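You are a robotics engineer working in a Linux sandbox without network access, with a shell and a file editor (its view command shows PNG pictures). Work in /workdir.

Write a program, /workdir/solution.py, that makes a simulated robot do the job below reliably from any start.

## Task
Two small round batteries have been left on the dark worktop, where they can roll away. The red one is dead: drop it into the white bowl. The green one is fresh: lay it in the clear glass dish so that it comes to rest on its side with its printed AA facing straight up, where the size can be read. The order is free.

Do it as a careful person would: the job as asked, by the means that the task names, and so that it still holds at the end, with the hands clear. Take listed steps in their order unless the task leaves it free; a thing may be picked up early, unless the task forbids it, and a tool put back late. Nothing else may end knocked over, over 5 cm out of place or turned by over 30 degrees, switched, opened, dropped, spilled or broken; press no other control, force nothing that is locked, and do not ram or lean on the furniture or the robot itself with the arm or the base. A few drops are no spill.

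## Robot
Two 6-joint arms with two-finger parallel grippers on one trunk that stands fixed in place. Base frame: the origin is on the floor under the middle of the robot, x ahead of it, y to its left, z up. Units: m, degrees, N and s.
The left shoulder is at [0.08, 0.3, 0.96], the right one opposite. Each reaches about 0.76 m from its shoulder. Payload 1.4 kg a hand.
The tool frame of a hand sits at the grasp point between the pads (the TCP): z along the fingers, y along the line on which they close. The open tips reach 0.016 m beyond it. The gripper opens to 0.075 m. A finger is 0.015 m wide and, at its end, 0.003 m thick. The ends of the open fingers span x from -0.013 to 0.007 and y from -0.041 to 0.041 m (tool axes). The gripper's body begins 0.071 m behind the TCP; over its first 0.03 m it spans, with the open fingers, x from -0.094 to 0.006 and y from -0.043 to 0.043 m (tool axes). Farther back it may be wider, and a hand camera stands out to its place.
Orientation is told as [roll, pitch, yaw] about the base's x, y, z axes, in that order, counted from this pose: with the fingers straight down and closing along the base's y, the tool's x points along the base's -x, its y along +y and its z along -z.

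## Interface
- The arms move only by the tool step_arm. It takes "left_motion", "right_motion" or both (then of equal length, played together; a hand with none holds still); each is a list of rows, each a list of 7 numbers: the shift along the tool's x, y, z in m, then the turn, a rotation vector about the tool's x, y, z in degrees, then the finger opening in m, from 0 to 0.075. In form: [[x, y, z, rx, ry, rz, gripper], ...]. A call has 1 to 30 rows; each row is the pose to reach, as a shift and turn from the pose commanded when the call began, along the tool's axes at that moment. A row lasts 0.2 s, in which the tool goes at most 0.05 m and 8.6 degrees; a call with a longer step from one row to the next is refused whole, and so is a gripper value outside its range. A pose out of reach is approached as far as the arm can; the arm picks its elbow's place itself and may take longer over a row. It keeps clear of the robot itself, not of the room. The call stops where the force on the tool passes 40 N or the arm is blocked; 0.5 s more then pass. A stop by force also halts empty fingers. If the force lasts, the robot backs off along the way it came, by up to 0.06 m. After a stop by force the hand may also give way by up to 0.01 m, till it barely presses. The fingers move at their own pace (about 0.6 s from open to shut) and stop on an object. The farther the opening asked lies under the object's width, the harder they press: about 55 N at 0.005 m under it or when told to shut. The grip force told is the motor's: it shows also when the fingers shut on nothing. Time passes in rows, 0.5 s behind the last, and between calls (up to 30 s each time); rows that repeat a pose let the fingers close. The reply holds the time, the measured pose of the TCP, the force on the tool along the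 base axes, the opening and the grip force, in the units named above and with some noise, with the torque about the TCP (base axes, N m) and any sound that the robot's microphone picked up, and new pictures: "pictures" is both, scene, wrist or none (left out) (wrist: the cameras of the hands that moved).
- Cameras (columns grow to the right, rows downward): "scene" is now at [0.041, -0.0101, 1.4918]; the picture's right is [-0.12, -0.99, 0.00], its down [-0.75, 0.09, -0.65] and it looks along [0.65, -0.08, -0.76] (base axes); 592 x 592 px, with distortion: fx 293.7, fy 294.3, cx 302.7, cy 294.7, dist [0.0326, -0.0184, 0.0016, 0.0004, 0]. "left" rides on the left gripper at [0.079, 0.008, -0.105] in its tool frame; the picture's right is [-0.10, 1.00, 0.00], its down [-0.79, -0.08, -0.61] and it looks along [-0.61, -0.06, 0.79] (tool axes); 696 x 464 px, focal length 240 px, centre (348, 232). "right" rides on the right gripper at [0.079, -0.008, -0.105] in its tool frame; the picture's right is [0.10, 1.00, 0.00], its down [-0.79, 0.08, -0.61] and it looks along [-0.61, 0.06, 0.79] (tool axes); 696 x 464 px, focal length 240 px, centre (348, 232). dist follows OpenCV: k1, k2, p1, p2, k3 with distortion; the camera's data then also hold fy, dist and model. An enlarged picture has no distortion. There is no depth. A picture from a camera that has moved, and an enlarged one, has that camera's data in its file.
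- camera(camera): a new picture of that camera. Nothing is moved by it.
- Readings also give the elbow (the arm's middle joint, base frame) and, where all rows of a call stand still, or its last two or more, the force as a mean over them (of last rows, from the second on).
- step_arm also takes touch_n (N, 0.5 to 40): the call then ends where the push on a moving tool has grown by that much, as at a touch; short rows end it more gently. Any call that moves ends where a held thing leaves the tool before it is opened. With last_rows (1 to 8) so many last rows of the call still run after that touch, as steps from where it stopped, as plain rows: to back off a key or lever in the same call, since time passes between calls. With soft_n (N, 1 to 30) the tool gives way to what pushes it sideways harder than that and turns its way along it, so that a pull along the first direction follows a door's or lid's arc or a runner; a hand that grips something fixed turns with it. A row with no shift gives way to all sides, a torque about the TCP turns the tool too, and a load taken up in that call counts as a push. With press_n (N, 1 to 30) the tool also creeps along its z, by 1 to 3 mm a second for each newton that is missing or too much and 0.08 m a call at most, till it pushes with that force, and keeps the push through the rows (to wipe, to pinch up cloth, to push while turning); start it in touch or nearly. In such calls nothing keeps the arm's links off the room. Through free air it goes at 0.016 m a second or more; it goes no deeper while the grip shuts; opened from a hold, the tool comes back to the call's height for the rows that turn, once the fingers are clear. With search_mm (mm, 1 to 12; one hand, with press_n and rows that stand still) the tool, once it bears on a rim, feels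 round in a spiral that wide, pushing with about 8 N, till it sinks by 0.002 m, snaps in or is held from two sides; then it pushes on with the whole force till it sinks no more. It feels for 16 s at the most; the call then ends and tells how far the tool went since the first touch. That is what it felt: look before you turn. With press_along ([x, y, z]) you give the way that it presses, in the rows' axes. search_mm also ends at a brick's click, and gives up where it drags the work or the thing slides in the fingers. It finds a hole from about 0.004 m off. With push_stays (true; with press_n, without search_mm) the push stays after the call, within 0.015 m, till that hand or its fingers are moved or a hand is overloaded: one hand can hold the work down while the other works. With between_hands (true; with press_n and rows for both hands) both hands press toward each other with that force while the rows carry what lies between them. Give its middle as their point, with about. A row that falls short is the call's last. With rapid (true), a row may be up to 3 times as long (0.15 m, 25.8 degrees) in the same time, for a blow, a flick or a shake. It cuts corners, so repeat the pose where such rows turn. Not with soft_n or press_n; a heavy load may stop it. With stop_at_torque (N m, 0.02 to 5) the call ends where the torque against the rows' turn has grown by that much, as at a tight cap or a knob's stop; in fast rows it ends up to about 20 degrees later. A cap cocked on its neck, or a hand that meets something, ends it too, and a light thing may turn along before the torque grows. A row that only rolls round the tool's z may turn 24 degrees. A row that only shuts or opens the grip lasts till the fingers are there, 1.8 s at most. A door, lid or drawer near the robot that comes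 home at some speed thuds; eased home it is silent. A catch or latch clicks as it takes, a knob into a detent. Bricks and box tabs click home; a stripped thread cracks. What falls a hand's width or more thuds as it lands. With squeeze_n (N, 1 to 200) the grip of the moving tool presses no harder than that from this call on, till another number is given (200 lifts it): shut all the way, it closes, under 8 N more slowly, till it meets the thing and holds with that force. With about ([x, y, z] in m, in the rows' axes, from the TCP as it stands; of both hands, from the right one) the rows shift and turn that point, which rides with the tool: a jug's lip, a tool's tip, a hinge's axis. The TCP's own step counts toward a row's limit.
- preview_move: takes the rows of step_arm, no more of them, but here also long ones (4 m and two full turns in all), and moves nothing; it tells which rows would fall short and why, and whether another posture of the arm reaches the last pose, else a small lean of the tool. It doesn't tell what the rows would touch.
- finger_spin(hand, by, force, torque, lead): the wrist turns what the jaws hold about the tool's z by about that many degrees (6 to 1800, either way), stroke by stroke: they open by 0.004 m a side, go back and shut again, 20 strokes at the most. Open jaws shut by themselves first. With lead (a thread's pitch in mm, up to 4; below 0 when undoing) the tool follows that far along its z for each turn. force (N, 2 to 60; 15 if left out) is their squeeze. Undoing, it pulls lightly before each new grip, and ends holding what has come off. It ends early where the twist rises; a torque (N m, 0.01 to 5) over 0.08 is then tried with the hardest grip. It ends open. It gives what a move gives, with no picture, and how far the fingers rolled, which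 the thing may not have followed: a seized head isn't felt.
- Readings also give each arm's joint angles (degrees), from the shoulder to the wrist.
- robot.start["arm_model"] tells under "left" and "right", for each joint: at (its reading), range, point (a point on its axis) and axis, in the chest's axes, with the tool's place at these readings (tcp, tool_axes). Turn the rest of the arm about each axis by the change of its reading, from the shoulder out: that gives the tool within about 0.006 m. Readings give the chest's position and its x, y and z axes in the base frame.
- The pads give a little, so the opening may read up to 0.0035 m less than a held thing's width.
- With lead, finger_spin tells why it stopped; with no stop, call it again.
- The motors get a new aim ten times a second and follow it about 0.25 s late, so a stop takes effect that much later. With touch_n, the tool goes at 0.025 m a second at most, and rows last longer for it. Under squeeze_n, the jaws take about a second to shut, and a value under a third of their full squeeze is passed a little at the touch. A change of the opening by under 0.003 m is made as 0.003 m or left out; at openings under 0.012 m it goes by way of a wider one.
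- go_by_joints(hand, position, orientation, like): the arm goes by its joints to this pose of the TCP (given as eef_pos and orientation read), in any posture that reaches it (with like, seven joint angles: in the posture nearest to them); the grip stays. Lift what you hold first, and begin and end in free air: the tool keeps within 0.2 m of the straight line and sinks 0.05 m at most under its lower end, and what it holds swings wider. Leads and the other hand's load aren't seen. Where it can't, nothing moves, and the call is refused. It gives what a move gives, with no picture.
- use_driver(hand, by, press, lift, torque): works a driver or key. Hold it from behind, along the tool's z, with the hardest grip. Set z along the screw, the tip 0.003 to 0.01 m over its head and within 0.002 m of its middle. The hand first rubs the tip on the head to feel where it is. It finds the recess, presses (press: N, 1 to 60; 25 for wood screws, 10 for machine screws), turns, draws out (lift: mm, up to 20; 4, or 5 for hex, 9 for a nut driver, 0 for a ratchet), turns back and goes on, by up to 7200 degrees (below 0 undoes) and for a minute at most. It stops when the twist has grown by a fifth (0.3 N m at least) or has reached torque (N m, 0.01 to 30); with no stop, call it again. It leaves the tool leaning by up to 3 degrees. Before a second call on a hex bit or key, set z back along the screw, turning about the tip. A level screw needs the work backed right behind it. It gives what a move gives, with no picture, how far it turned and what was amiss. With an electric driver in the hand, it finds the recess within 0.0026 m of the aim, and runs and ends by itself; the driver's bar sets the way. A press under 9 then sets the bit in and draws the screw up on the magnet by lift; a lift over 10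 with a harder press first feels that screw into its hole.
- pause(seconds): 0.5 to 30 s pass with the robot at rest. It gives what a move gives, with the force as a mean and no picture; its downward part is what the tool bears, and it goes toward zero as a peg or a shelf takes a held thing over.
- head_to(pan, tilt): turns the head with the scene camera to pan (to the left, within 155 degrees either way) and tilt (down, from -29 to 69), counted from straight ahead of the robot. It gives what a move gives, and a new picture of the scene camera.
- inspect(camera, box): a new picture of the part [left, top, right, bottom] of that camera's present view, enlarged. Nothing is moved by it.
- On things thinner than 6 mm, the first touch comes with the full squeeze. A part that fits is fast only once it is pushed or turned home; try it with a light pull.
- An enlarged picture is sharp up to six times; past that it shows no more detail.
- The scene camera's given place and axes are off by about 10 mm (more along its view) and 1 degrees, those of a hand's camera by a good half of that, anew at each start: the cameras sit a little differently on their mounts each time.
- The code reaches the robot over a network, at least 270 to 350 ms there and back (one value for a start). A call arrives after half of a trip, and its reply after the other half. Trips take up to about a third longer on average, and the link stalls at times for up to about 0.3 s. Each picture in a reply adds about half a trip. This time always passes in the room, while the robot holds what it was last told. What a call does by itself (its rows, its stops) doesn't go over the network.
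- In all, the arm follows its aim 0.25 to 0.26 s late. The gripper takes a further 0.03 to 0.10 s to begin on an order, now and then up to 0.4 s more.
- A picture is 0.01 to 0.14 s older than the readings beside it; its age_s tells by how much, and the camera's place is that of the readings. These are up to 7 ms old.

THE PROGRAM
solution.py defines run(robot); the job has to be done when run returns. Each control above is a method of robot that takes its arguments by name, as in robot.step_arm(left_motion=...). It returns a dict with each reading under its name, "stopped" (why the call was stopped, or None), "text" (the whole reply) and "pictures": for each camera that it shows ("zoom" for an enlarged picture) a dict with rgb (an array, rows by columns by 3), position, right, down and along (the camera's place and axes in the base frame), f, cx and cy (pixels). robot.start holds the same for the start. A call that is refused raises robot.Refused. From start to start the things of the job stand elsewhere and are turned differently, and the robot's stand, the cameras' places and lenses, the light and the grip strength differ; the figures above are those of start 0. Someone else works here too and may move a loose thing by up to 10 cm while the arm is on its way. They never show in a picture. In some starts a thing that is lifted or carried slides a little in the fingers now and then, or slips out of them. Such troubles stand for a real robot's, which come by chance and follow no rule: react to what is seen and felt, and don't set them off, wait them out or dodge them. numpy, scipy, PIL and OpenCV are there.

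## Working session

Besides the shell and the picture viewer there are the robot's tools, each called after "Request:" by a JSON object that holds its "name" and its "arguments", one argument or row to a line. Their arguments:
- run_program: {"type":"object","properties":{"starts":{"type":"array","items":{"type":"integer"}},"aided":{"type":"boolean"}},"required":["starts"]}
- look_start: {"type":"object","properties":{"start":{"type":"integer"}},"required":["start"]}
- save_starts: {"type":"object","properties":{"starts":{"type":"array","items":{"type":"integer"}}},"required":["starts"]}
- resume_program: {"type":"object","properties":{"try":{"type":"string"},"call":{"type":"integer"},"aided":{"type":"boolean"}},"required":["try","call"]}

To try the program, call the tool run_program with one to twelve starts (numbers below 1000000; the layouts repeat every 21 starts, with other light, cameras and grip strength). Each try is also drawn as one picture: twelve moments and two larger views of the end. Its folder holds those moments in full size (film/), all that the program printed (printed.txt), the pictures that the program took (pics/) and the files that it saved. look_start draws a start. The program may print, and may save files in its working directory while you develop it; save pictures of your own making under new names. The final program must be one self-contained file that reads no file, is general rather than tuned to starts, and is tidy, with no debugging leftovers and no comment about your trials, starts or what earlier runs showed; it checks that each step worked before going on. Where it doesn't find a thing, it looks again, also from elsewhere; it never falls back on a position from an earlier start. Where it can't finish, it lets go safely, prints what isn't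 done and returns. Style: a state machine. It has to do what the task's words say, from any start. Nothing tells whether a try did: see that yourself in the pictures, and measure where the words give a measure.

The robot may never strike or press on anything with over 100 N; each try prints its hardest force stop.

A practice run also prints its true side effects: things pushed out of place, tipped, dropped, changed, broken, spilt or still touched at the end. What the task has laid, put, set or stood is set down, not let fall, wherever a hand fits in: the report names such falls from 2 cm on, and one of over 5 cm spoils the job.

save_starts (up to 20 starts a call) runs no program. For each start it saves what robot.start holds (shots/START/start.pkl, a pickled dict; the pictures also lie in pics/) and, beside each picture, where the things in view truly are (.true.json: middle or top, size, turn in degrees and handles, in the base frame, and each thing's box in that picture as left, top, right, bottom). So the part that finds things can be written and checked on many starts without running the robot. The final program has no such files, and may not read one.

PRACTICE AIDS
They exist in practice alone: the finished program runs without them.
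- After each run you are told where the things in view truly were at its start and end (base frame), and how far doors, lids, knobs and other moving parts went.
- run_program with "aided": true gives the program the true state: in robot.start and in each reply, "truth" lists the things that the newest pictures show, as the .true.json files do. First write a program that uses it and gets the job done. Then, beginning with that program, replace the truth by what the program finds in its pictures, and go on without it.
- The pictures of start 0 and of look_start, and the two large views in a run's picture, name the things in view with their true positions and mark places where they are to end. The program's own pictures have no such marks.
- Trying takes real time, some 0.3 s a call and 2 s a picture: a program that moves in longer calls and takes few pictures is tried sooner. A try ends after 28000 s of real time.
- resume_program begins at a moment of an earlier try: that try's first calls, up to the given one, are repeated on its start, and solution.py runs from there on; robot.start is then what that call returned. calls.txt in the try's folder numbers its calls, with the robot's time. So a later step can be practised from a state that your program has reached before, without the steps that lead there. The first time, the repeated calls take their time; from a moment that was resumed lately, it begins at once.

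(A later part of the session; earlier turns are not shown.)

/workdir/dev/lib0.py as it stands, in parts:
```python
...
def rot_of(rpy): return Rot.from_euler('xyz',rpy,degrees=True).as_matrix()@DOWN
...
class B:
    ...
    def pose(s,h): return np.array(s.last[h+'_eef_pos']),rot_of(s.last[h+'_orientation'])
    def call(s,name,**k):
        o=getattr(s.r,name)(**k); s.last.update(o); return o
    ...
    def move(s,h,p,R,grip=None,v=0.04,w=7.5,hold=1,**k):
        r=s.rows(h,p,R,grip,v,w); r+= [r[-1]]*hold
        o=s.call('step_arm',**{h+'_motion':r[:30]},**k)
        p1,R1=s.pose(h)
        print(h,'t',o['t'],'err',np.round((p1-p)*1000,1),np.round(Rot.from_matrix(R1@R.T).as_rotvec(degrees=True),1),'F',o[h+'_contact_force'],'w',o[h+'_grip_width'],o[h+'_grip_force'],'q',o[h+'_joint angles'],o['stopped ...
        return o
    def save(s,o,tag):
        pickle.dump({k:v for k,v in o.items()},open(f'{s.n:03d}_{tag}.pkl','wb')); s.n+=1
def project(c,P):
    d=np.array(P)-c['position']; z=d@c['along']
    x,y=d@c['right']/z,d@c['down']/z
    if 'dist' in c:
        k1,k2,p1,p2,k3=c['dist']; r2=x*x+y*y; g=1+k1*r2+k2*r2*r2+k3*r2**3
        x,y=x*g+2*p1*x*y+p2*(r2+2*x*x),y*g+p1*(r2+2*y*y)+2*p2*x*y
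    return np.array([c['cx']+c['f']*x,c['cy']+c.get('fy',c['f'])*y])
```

Request:
{"name": "run_program", "arguments": {
  "starts": [0],
  "aided": true
}}

```text
start 0: the program ran to its end; ended at 17 s after 15 calls; force stops 0; side effects: none; picture: runs/003_start0/film.png
truly, at the start (base frame, m): aa battery middle [0.597, -0.011, 0.912], turned -85.0 degrees; glass dish top [0.539, -0.312, 0.91], turned 112.0 degrees; aa battery middle [0.443, 0.003, 0.912], turned -140.0 degrees; bowl top [0.485, 0.251, 0.912], turned -5.0 degrees; white breakfast bowl middle [0.485, 0.251, 0.936], turned -5.0 degrees; glass dish middle [0.539, -0.312, 0.928], turned 112.0 degrees; coffee tally sheet middle [0.56, -0.475, 0.905], its own corners [[0.421, -0.375, 0.905], [0.429, -0.585, 0.905], [0.699, -0.575, 0.905], [0.691, -0.365, 0.906]], 100% lying open; pen middle [0.578, -0.449, 0.909], turned -165.0 degrees; oven temperature dial middle [0.369, 0.63, 0.805], turned to -0.0 degrees (shut 0.0, open 260.0); mild coffee pod middle [0.667, -0.112, 0.922], turned 176.0 degrees; drip grid middle [0.723, -0.275, 0.925], turned -90.0 degrees; red onion middle [0.497, -0.667, 0.963], turned -50.0 degrees; cutlery drawer middle [0.618, -0.015, 0.792], slid to 0.0 (shut 0.0, open 0.44); mild coffee pod middle [0.666, -0.057, 0.922], turned 178.0 degrees; red onion middle [0.464, -0.712, 0.947], turned 155.0 degrees
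truly, at the end (base frame, m): aa battery middle [0.597, -0.011, 0.912], turned -85.0 degrees; glass dish top [0.539, -0.312, 0.91], turned 112.0 degrees; aa battery middle [0.443, 0.003, 0.912], turned -140.0 degrees; bowl top [0.485, 0.251, 0.912], turned -5.0 degrees; white breakfast bowl middle [0.485, 0.251, 0.936], turned -5.0 degrees; glass dish middle [0.539, -0.312, 0.928], turned 112.0 degrees; mild coffee pod middle [0.667, -0.112, 0.922], turned 176.0 degrees; mild coffee pod middle [0.666, -0.057, 0.922], turned 178.0 degrees; cutlery drawer middle [0.618, -0.015, 0.792], slid to 0.0 (shut 0.0, open 0.44); long coffee pod middle [0.724, -0.112, 0.922], turned 178.0 degrees; long coffee pod middle [0.725, -0.058, 0.922], turned -177.0 degrees; pod tray middle [0.75, -0.085, 0.925], turned 180.0 degrees; drip grid middle [0.723, -0.275, 0.925], turned -90.0 degrees; decaf coffee pod middle [0.781, -0.114, 0.922], turned -176.0 degrees; pen middle [0.578, -0.449, 0.909], turned -165.0 degrees; pod chamber lid middle [0.729, -0.275, 1.132], turned to -0.0 degrees (shut 0.0, open 85.0)
truly, parts that move: oven temperature dial turns from 0 (shut) to 260 (open) degrees: -0 at the start, -0 to -0 on the way, -0 at the end; cutlery drawer slides from 0 (shut) to 440 (open) mm: 0 at the start, 0 to 0 on the way, 0 at the end; pod chamber lid turns from 0 (shut) to 85 (open) degrees: -0 at the start, -0 to -0 on the way, -0 at the end
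-2.9] w 0.0751 0.0 q [0.1, 4.5, 0.0, 87.5, 87.5, 89.6, -0.2] None
right t 3.3 err [ -1.6  -0.1 -46.4] [-0.   0.  -0.1] F [-4.2, 0.4, -4.6] w 0.0751 0.1 q [0.3, 4.5, 0.0, 87.6, 87.7, 89.6, -0.2] None
taken
dict_keys(['stopped', 'text', 'taken', 'truth', 'pictures'])
{'position': array([ 0.041 , -0.0101,  1.4918]), 'right': array([-0.1159, -0.9933,  0.    ]), 'down': array([-0.7512,  0.0877, -0.6542]), 'along': array([ 0.6498, -0.0758, -0.7563]), 'f': 1739.7, 'cx': 435.9, 'cy': 382.9, 'age_s': 0.038, 'rgb': (592, 592, 3)}
{'position': array([ 0.041 , -0.0101,  1.4918]), 'right': array([-0.1159, -0.9933,  0.    ]), 'down': array([-0.7512,  0.0877, -0.6542]), 'along': array([ 0.6498, -0.0758, -0.7563]), 'f': 1741.2, 'cx': 447.8, 'cy': 105.8, 'age_s': 0.037, 'rgb': (592, 592, 3)}
right t 6.2 err [-275.7 -270.3  -28.7] [ 0.5 -0.8 -4.2] F [-3.4, -0.7, -2.7] w 0.0751 0.2 q [3.3, 7.8, 0.0, 83.9, 87.5, 89.6, 2.6] None
right t 7.3 err [-261.3 -257.3  -29.9] [ 0.7 -1.  -4.1] F [-3.0, -0.8, -3.1] w 0.0751 0.0 q [5.5, 11.1, 0.0, 80.3, 87.6, 89.5, 4.6] None
right t 8.7 err [-226.6 -223.3   61.9] [ 0.7 -1.6 -3.3] F [-4.7, -2.2, -2.2] w 0.0751 0.0 q [10.6, 19.4, 0.0, 71.4, 87.5, 89.6, 8.8] None
{'position': array([ 0.2893, -0.2459,  1.1263]), 'right': array([-0.1284,  0.9916,  0.0078]), 'down': array([0.7682, 0.0945, 0.6333]), 'along': array([ 0.6273,  0.0872, -0.7739]), 'f': 929.6, 'cx': -119.9, 'cy': -65.7, 'age_s': 0.029, 'rgb': (464, 696, 3)}
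3.87 times; it has an f, cx and cy of its own
right t 10.7 err [-224.  -218.9  -39.1] [ 0.7 -1.4 -3.2] F [-4.2, -1.5, -2.7] w 0.0751 0.0 q [11.2, 20.4, 0.0, 70.4, 87.7, 89.6, 9.4] None
right t 11.7 err [ -66.9 -221.2  -39.2] [-0.1 -2.1 49.4] F [0.6, -0.1, 0.6] w 0.0751 0.1 q [12.5, 21.1, 0.0, 69.3, 87.5, 89.6, 13.1] None
right t 12.8 err [ -64.1 -212.2  -39.3] [-0.  -2.4 46.9] F [-4.5, -2.2, -2.8] w 0.0751 0.1 q [13.5, 22.0, 0.0, 68.1, 87.6, 89.6, 16.7] None
right t 14.6 err [ -40.2 -120.2   34.5] [ 0.  -1.8 26.8] F [-6.1, -2.7, -2.8] w 0.0751 0.0 q [23.5, 33.1, 0.0, 57.6, 87.5, 90.3, 46.6] None
{'position': array([ 0.3246, -0.0944,  1.0992]), 'right': array([0.301 , 0.9534, 0.0158]), 'down': array([ 0.736 , -0.2428,  0.632 ]), 'along': array([ 0.6064, -0.1787, -0.7749]), 'f': 929.6, 'cx': -235.9, 'cy': 491.1, 'age_s': 0.025, 'rgb': (464, 696, 3)}
3.87 times; it has an f, cx and cy of its own
right t 16.5 err [ -39.3 -118.9  -65.4] [-0.1 -2.  26.2] F [-7.3, -4.1, -4.6] w 0.0751 0.1 q [23.6, 33.3, 0.0, 57.3, 87.5, 90.4, 47.3] None
```

```bash
cd /workdir; ls runs/003_start0 runs/003_start0/*/; head -c 1500 runs/003_start0/printed.txt; cat runs/003_start0/calls.txt | cut -c1-200; python3 -c "
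import pickle,cv2,numpy as np
a=[pickle.load(open(f'runs/003_start0/{n}.pkl','rb')) for n in ('000_zoom','001_zoom','002_w')]
print(a[2]['text'])
cv2.imwrite('pics/a.png',np.hstack([x['pictures']['zoom']['rgb'][...,::-1] for x in a[:2]]))
"
```

```text
runs/003_start0:
000_zoom.pkl
001_zoom.pkl
002_w.pkl
003_w.pkl
004_zoom.pkl
005_w.pkl
006_w.pkl
007_zoom.pkl
calls.txt
film
film.png
pics
printed.txt
solution.py

runs/003_start0/film/:
00_0s.png
01_0s.png
02_4s.png
03_4s.png
04_4s.png
05_9s.png
06_9s.png
07_15s.png
08_15s.png
09_15s.png
10_17s.png
11_17s.png

runs/003_start0/pics/:
000_left.json
000_left.png
000_right.json
000_right.png
000_scene.json
000_scene.png
003_scene.json
003_scene.png
004_zoom.json
004_zoom.png
005_zoom.json
005_zoom.png
007_right.json
007_right.png
008_right.json
008_right.png
009_zoom.json
009_zoom.png
013_right.json
013_right.png
014_right.json
014_right.png
016_zoom.json
016_zoom.png
<class 'list'> [{'name': 'aa battery', 'centre': [0.597, -0.011, 0.912], 'size': [0.05, 0.014, 0.015], 'yaw': -85.0, 'tilt': 0, 'foot_top_z': [0.905, 0.919]}, {'name': 'glass dish', 'top': [0.539, -0.312, 0.91], 'size': [0.091, 0.091], 'yaw': 112.0}, {'name': 'aa battery', 'centre': [0.443, 0.003, 0.912], 'size': [0.05, 0.014, 0.015], 'yaw': -140.0, 'tilt': 0, 'foot_top_z': [0.905, 0.919]}, {'name': 'bowl', 'top': [0.485, 0.251, 0.912], 'size': [0.061, 0.061], 'yaw': -5.0}, {'name': 'white breakfast bowl', 'centre': [0.485, 0.251, 0.936], 'size': [0.144, 0.14, 0.063], 'yaw': -5.0, 'tilt': 0, 'foot_top_z': [0
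[{'name': 'aa battery', 'centre': [0.597, -0.011, 0.912], 'size': [0.05, 0.014, 0.015], 'yaw': -85.0, 'tilt': 0, 'foot_top_z': [0.905, 0.919]}, {'name': 'aa battery', 'centre': [0.443, 0.003, 0.912], 'size': [0.05, 0.014, 0.015], 'yaw': -140.0, 'tilt': 0, 'foot_top_z': [0.905, 0.919]}]
left t 1.7 err [ -1.2  -0.4 -46.1] [-0.  -0.2 -0. ] F [-4.6, 0.7, -2.9] w 0.0751 0.0 q [0.1, 4.5, 0.0, 87.5, 87.5, 89.6, -0.2] None
right t 3.3 err [ -1.6  -0.1 -46.4] [-0.   0.  -0.1] F [-4.2, 0.4, -4.6] w 0.0751 0.1 q [0.3, 4.5, 0.0, 87.6, 87.7, 89.6, -0.2] None
taken
dict_keys(['stopped', 'text', 'taken', 'truth', 'pictures'])
{'position': array([ 0.041 , -0.0101,  1.4918]), 'right': array([-0.1159, -0.9933,  0.    ]), 'down': array([-0.7512,  0.0877, -0.6542]), 'along': array([ 0.6498, -0.0758, -0.7563]), 'f': 1739.7, 'cx': 435.9, 'cy': 382.9, 'age_s': 0.038, 'rgb': (592, 592, 3)}
{'pos1 1.7 s step_arm
2 3.3 s step_arm
3 3.8 s camera
4 4.3 s inspect
5 4.9 s inspect
6 6.2 s step_arm
7 7.3 s step_arm
8 8.7 s step_arm
9 9.3 s inspect
10 10.7 s step_arm
11 11.7 s step_arm
12 12.8 s step_arm
13 14.6 s step_arm
14 15.2 s inspect
15 16.5 s step_arm
t: 7.3
left_eef_pos: [0.3058, 0.2987, 1.0341]
left_orientation: [-0.4, -0.5, -0.3]
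left_contact_force: [-2.9, -0.2, -3.2]
left_torque: [-0.02, -0.04, 0.04]
left_grip_width: 0.0751
left_grip_force: 0.0
left_joint angles: [0.1, 4.6, 0.0, 87.4, 87.6, 89.6, -0.2]
left_elbow: [0.101, 0.2999, 1.2229]
right_eef_pos: [0.3357, -0.2683, 1.0321]
right_orientation: [0.6, -1.0, 0.9]
right_contact_force: [-3.0, -0.8, -3.1]
right_torque: [0.02, -0.01, 0.06]
right_grip_width: 0.0751
right_grip_force: 0.0
right_joint angles: [5.5, 11.1, 0.0, 80.3, 87.6, 89.5, 4.6]
right_elbow: [0.1301, -0.2929, 1.2191]
right hand out of reach, approached as far as the arm can: row 1 (row 1: joint 4 at its end (1 is at the shoulder); short by 0.02 m and 0.0 degrees)
right joints allow a turn about the tool's z of: [120.0, -130.0]
chest position: [-0.0001, -0.0, 0.96]
chest axes: [[1.0, 0.0, 0.0], [0.0, 1.0, 0.0], [0.0, 0.0, 1.0]]
head pan, tilt: [-6.7, 49.1]
```

View /workdir/pics/a.png

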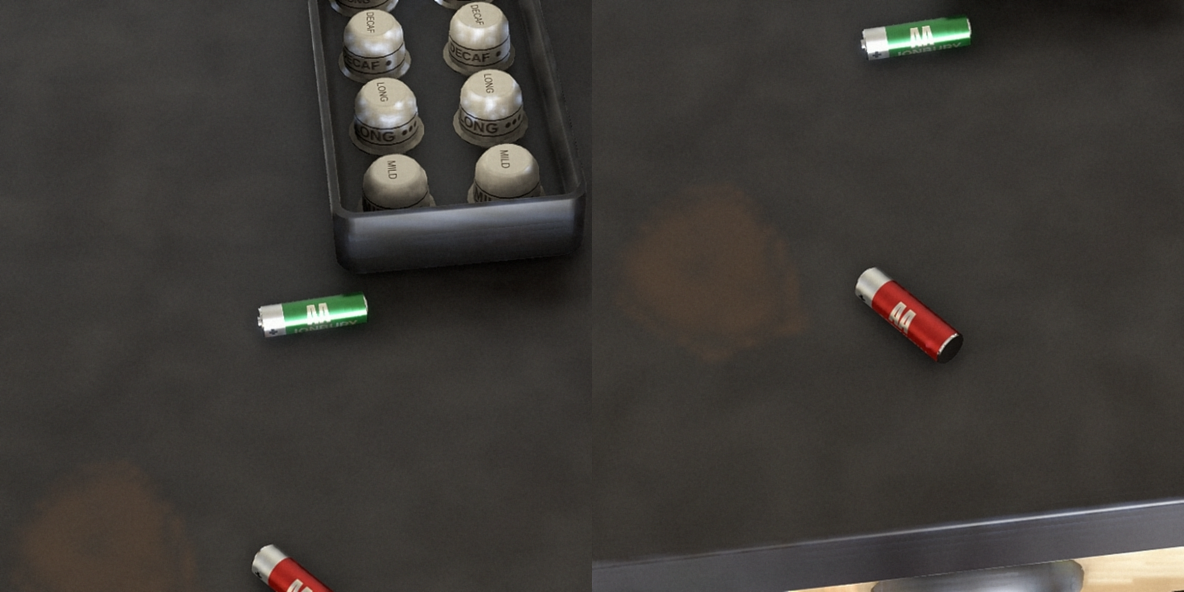

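```bash
cd /workdir; cat > dev/kin.py <<'EOF'
class Kin:
    def __init__(s,m,chest):
        i=[k for k,a in enumerate(m['axis']) if np.linalg.norm(a)>0.5]
        s.i=i
        s.ax=np.array(m['axis'])[i]; s.ax/=np.linalg.norm(s.ax,axis=1)[:,None]
        s.pt=np.array(m['point'])[i]+chest; s.q0=np.array(m['at'])[i]; s.rng=np.array(m['range'])[i]
        s.tcp=np.array(m['tcp'])+chest; s.R=Rot.from_matrix(np.array(m['tool_axes']).T).as_matrix()
    def fk(s,q):
        R=np.eye(3); t=np.zeros(3); A=[];P=[]
        Rs=Rot.from_rotvec(s.ax*np.radians(q-s.q0)[:,None]).as_matrix()
        for a,p,r in zip(s.ax,s.pt,Rs):
            A.append(R@a);P.append(R@p+t)
            t=R@(p-r@p)+t; R=R@r
        return R@s.tcp+t,R@s.R,np.array(A),np.array(P)
    def ik(s,p,R,q=None):
        q=np.array(s.q0 if q is None else q,float)
        for it in range(60):
            p1,R1,A,P=s.fk(q)
            e=np.r_[p-p1,0.2*Rot.from_matrix(R@R1.T).as_rotvec()]
            if np.linalg.norm(e)<1e-4: return q,min((q-s.rng[:,0]).min(),(s.rng[:,1]-q).min())
            J=np.vstack([np.cross(A,p1-P).T,0.2*A.T])
            d=np.degrees(J.T@np.linalg.solve(J@J.T+1e-4*np.eye(6),e))
            q=q+d*min(1,20/np.abs(d).max())
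        return q,-99
EOF
cat > /tmp/a.py <<'EOF'
exec(open('dev/lib0.py').read()); exec(open('dev/kin.py').read())
s=pickle.load(open('shots/0/start.pkl','rb'))
K=Kin(s['arm_model']['right'],np.array(s['chest position']))
np.set_printoptions(precision=1,suppress=True,linewidth=200)
print(K.fk(np.array([5.5, 11.1, 80.3, 87.6, 89.5, 4.6]))[0]*1000)
for yaw in (0,90):
  print('yaw',yaw)
  for r in (0.3,0.35,0.4,0.45,0.5,0.55,0.6,0.65,0.7,0.75):
    row=[]
    for z in (0.912,0.95,1.0,1.03,1.06,1.1):
        ok=[pt for pt in range(-80,81,5) if K.ik(np.array([0.06+r,-0.3,z]),Rot.from_euler('y',pt,degrees=True).as_matrix()@rot_of([0,0,yaw]))[1]>1]
        row.append((min(ok),max(ok)) if ok else None)
    print(r,row)
EOF
time python3 /tmp/a.py
```

```text
[ 335.7 -268.4 1032. ]
yaw 0
0.3 [(-70, 20), (-80, 10), (-80, 0), (-80, -5), (-80, -10), (-80, -20)]
0.35 [(-80, 10), (-80, 5), (-80, -5), (-80, -10), (-80, -15), (-80, -20)]
0.4 [(-80, 5), (-80, 0), (-80, -10), (-80, -15), (-80, -20), (-80, -25)]
0.45 [(-80, -5), (-80, -10), (-80, -15), (-80, -20), (-80, -25), (-80, -30)]
0.5 [(-80, -15), (-80, -15), (-80, -25), (-80, -30), (-80, -35), (-80, -40)]
0.55 [(-80, -25), (-80, -30), (-80, -35), (-80, -40), (-80, -40), (-80, -50)]
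0.6 [(-80, -35), (-80, -40), (-80, -45), (-80, -50), (-80, -50), (-80, -55)]
0.65 [(-80, -45), (-80, -50), (-80, -55), (-80, -60), (-80, -60), (-80, -65)]
0.7 [(-80, -60), (-80, -60), (-80, -65), (-80, -70), (-80, -75), (-80, -80)]
0.75 [(-80, -75), (-80, -80), None, None, None, None]
yaw 90
0.3 [(-60, 20), (-70, 15), (-80, 5), (-80, -5), (-80, -10), (-80, -15)]
0.35 [(-75, 15), (-80, 10), (-80, 0), (-80, -5), (-80, -10), (-80, -20)]
0.4 [(-80, 10), (-80, 5), (-80, -5), (-80, -10), (-80, -15), (-80, -20)]
0.45 [(-80, 5), (-80, 0), (-80, -10), (-80, -15), (-80, -20), (-80, -25)]
0.5 [(-80, -5), (-80, -10), (-80, -15), (-80, -20), (-80, -25), (-80, -30)]
0.55 [(-80, -15), (-80, -20), (-80, -25), (-80, -30), (-80, -30), (-80, -40)]
0.6 [(-80, -25), (-80, -30), (-80, -35), (-80, -40), (-80, -40), (-80, -45)]
0.65 [(-80, -35), (-80, -40), (-80, -45), (-80, -50), (-80, -50), (-80, -55)]
0.7 [(-80, -50), (-80, -55), (-80, -60), (-80, -60), (-80, -65), (-80, -70)]
0.75 [(-80, -70), (-80, -70), (-80, -75), (-80, -80), (-80, -80), None]
real	1m2.953s
user	1m2.928s
sys	0m0.190s
```

```bash
cd /workdir; cat dev/lib0.py > solution.py; cat >> solution.py <<'EOF'
def run(robot):
    b=B(robot)
    things=robot.start['truth']
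    for h,sg in(('left',1),('right',-1)):
        p,R=b.pose(h)
        if p[2]<1.0: b.move(h,[p[0],p[1],0.98],R)
        b.move(h,[0.25,sg*0.46,1.10],rot_of([0,-25,sg*40]))
    o=b.call('head_to',pan=0,tilt=52); b.save(o,'scene')
    c=o['pictures']['scene']
    for t in o['truth']:
        if t['name'] in('aa battery','glass dish','white breakfast bowl') and 'centre' in t:
            u,v=project(c,t['centre']); s=50 if t['name']=='aa battery' else 60
            o=b.call('inspect',camera='scene',box=[int(u-s),int(v-s),int(u+s),int(v+s)]); o['thing']=t; b.save(o,t['name'].split()[-1])
EOF
```

```text
(no output)
```

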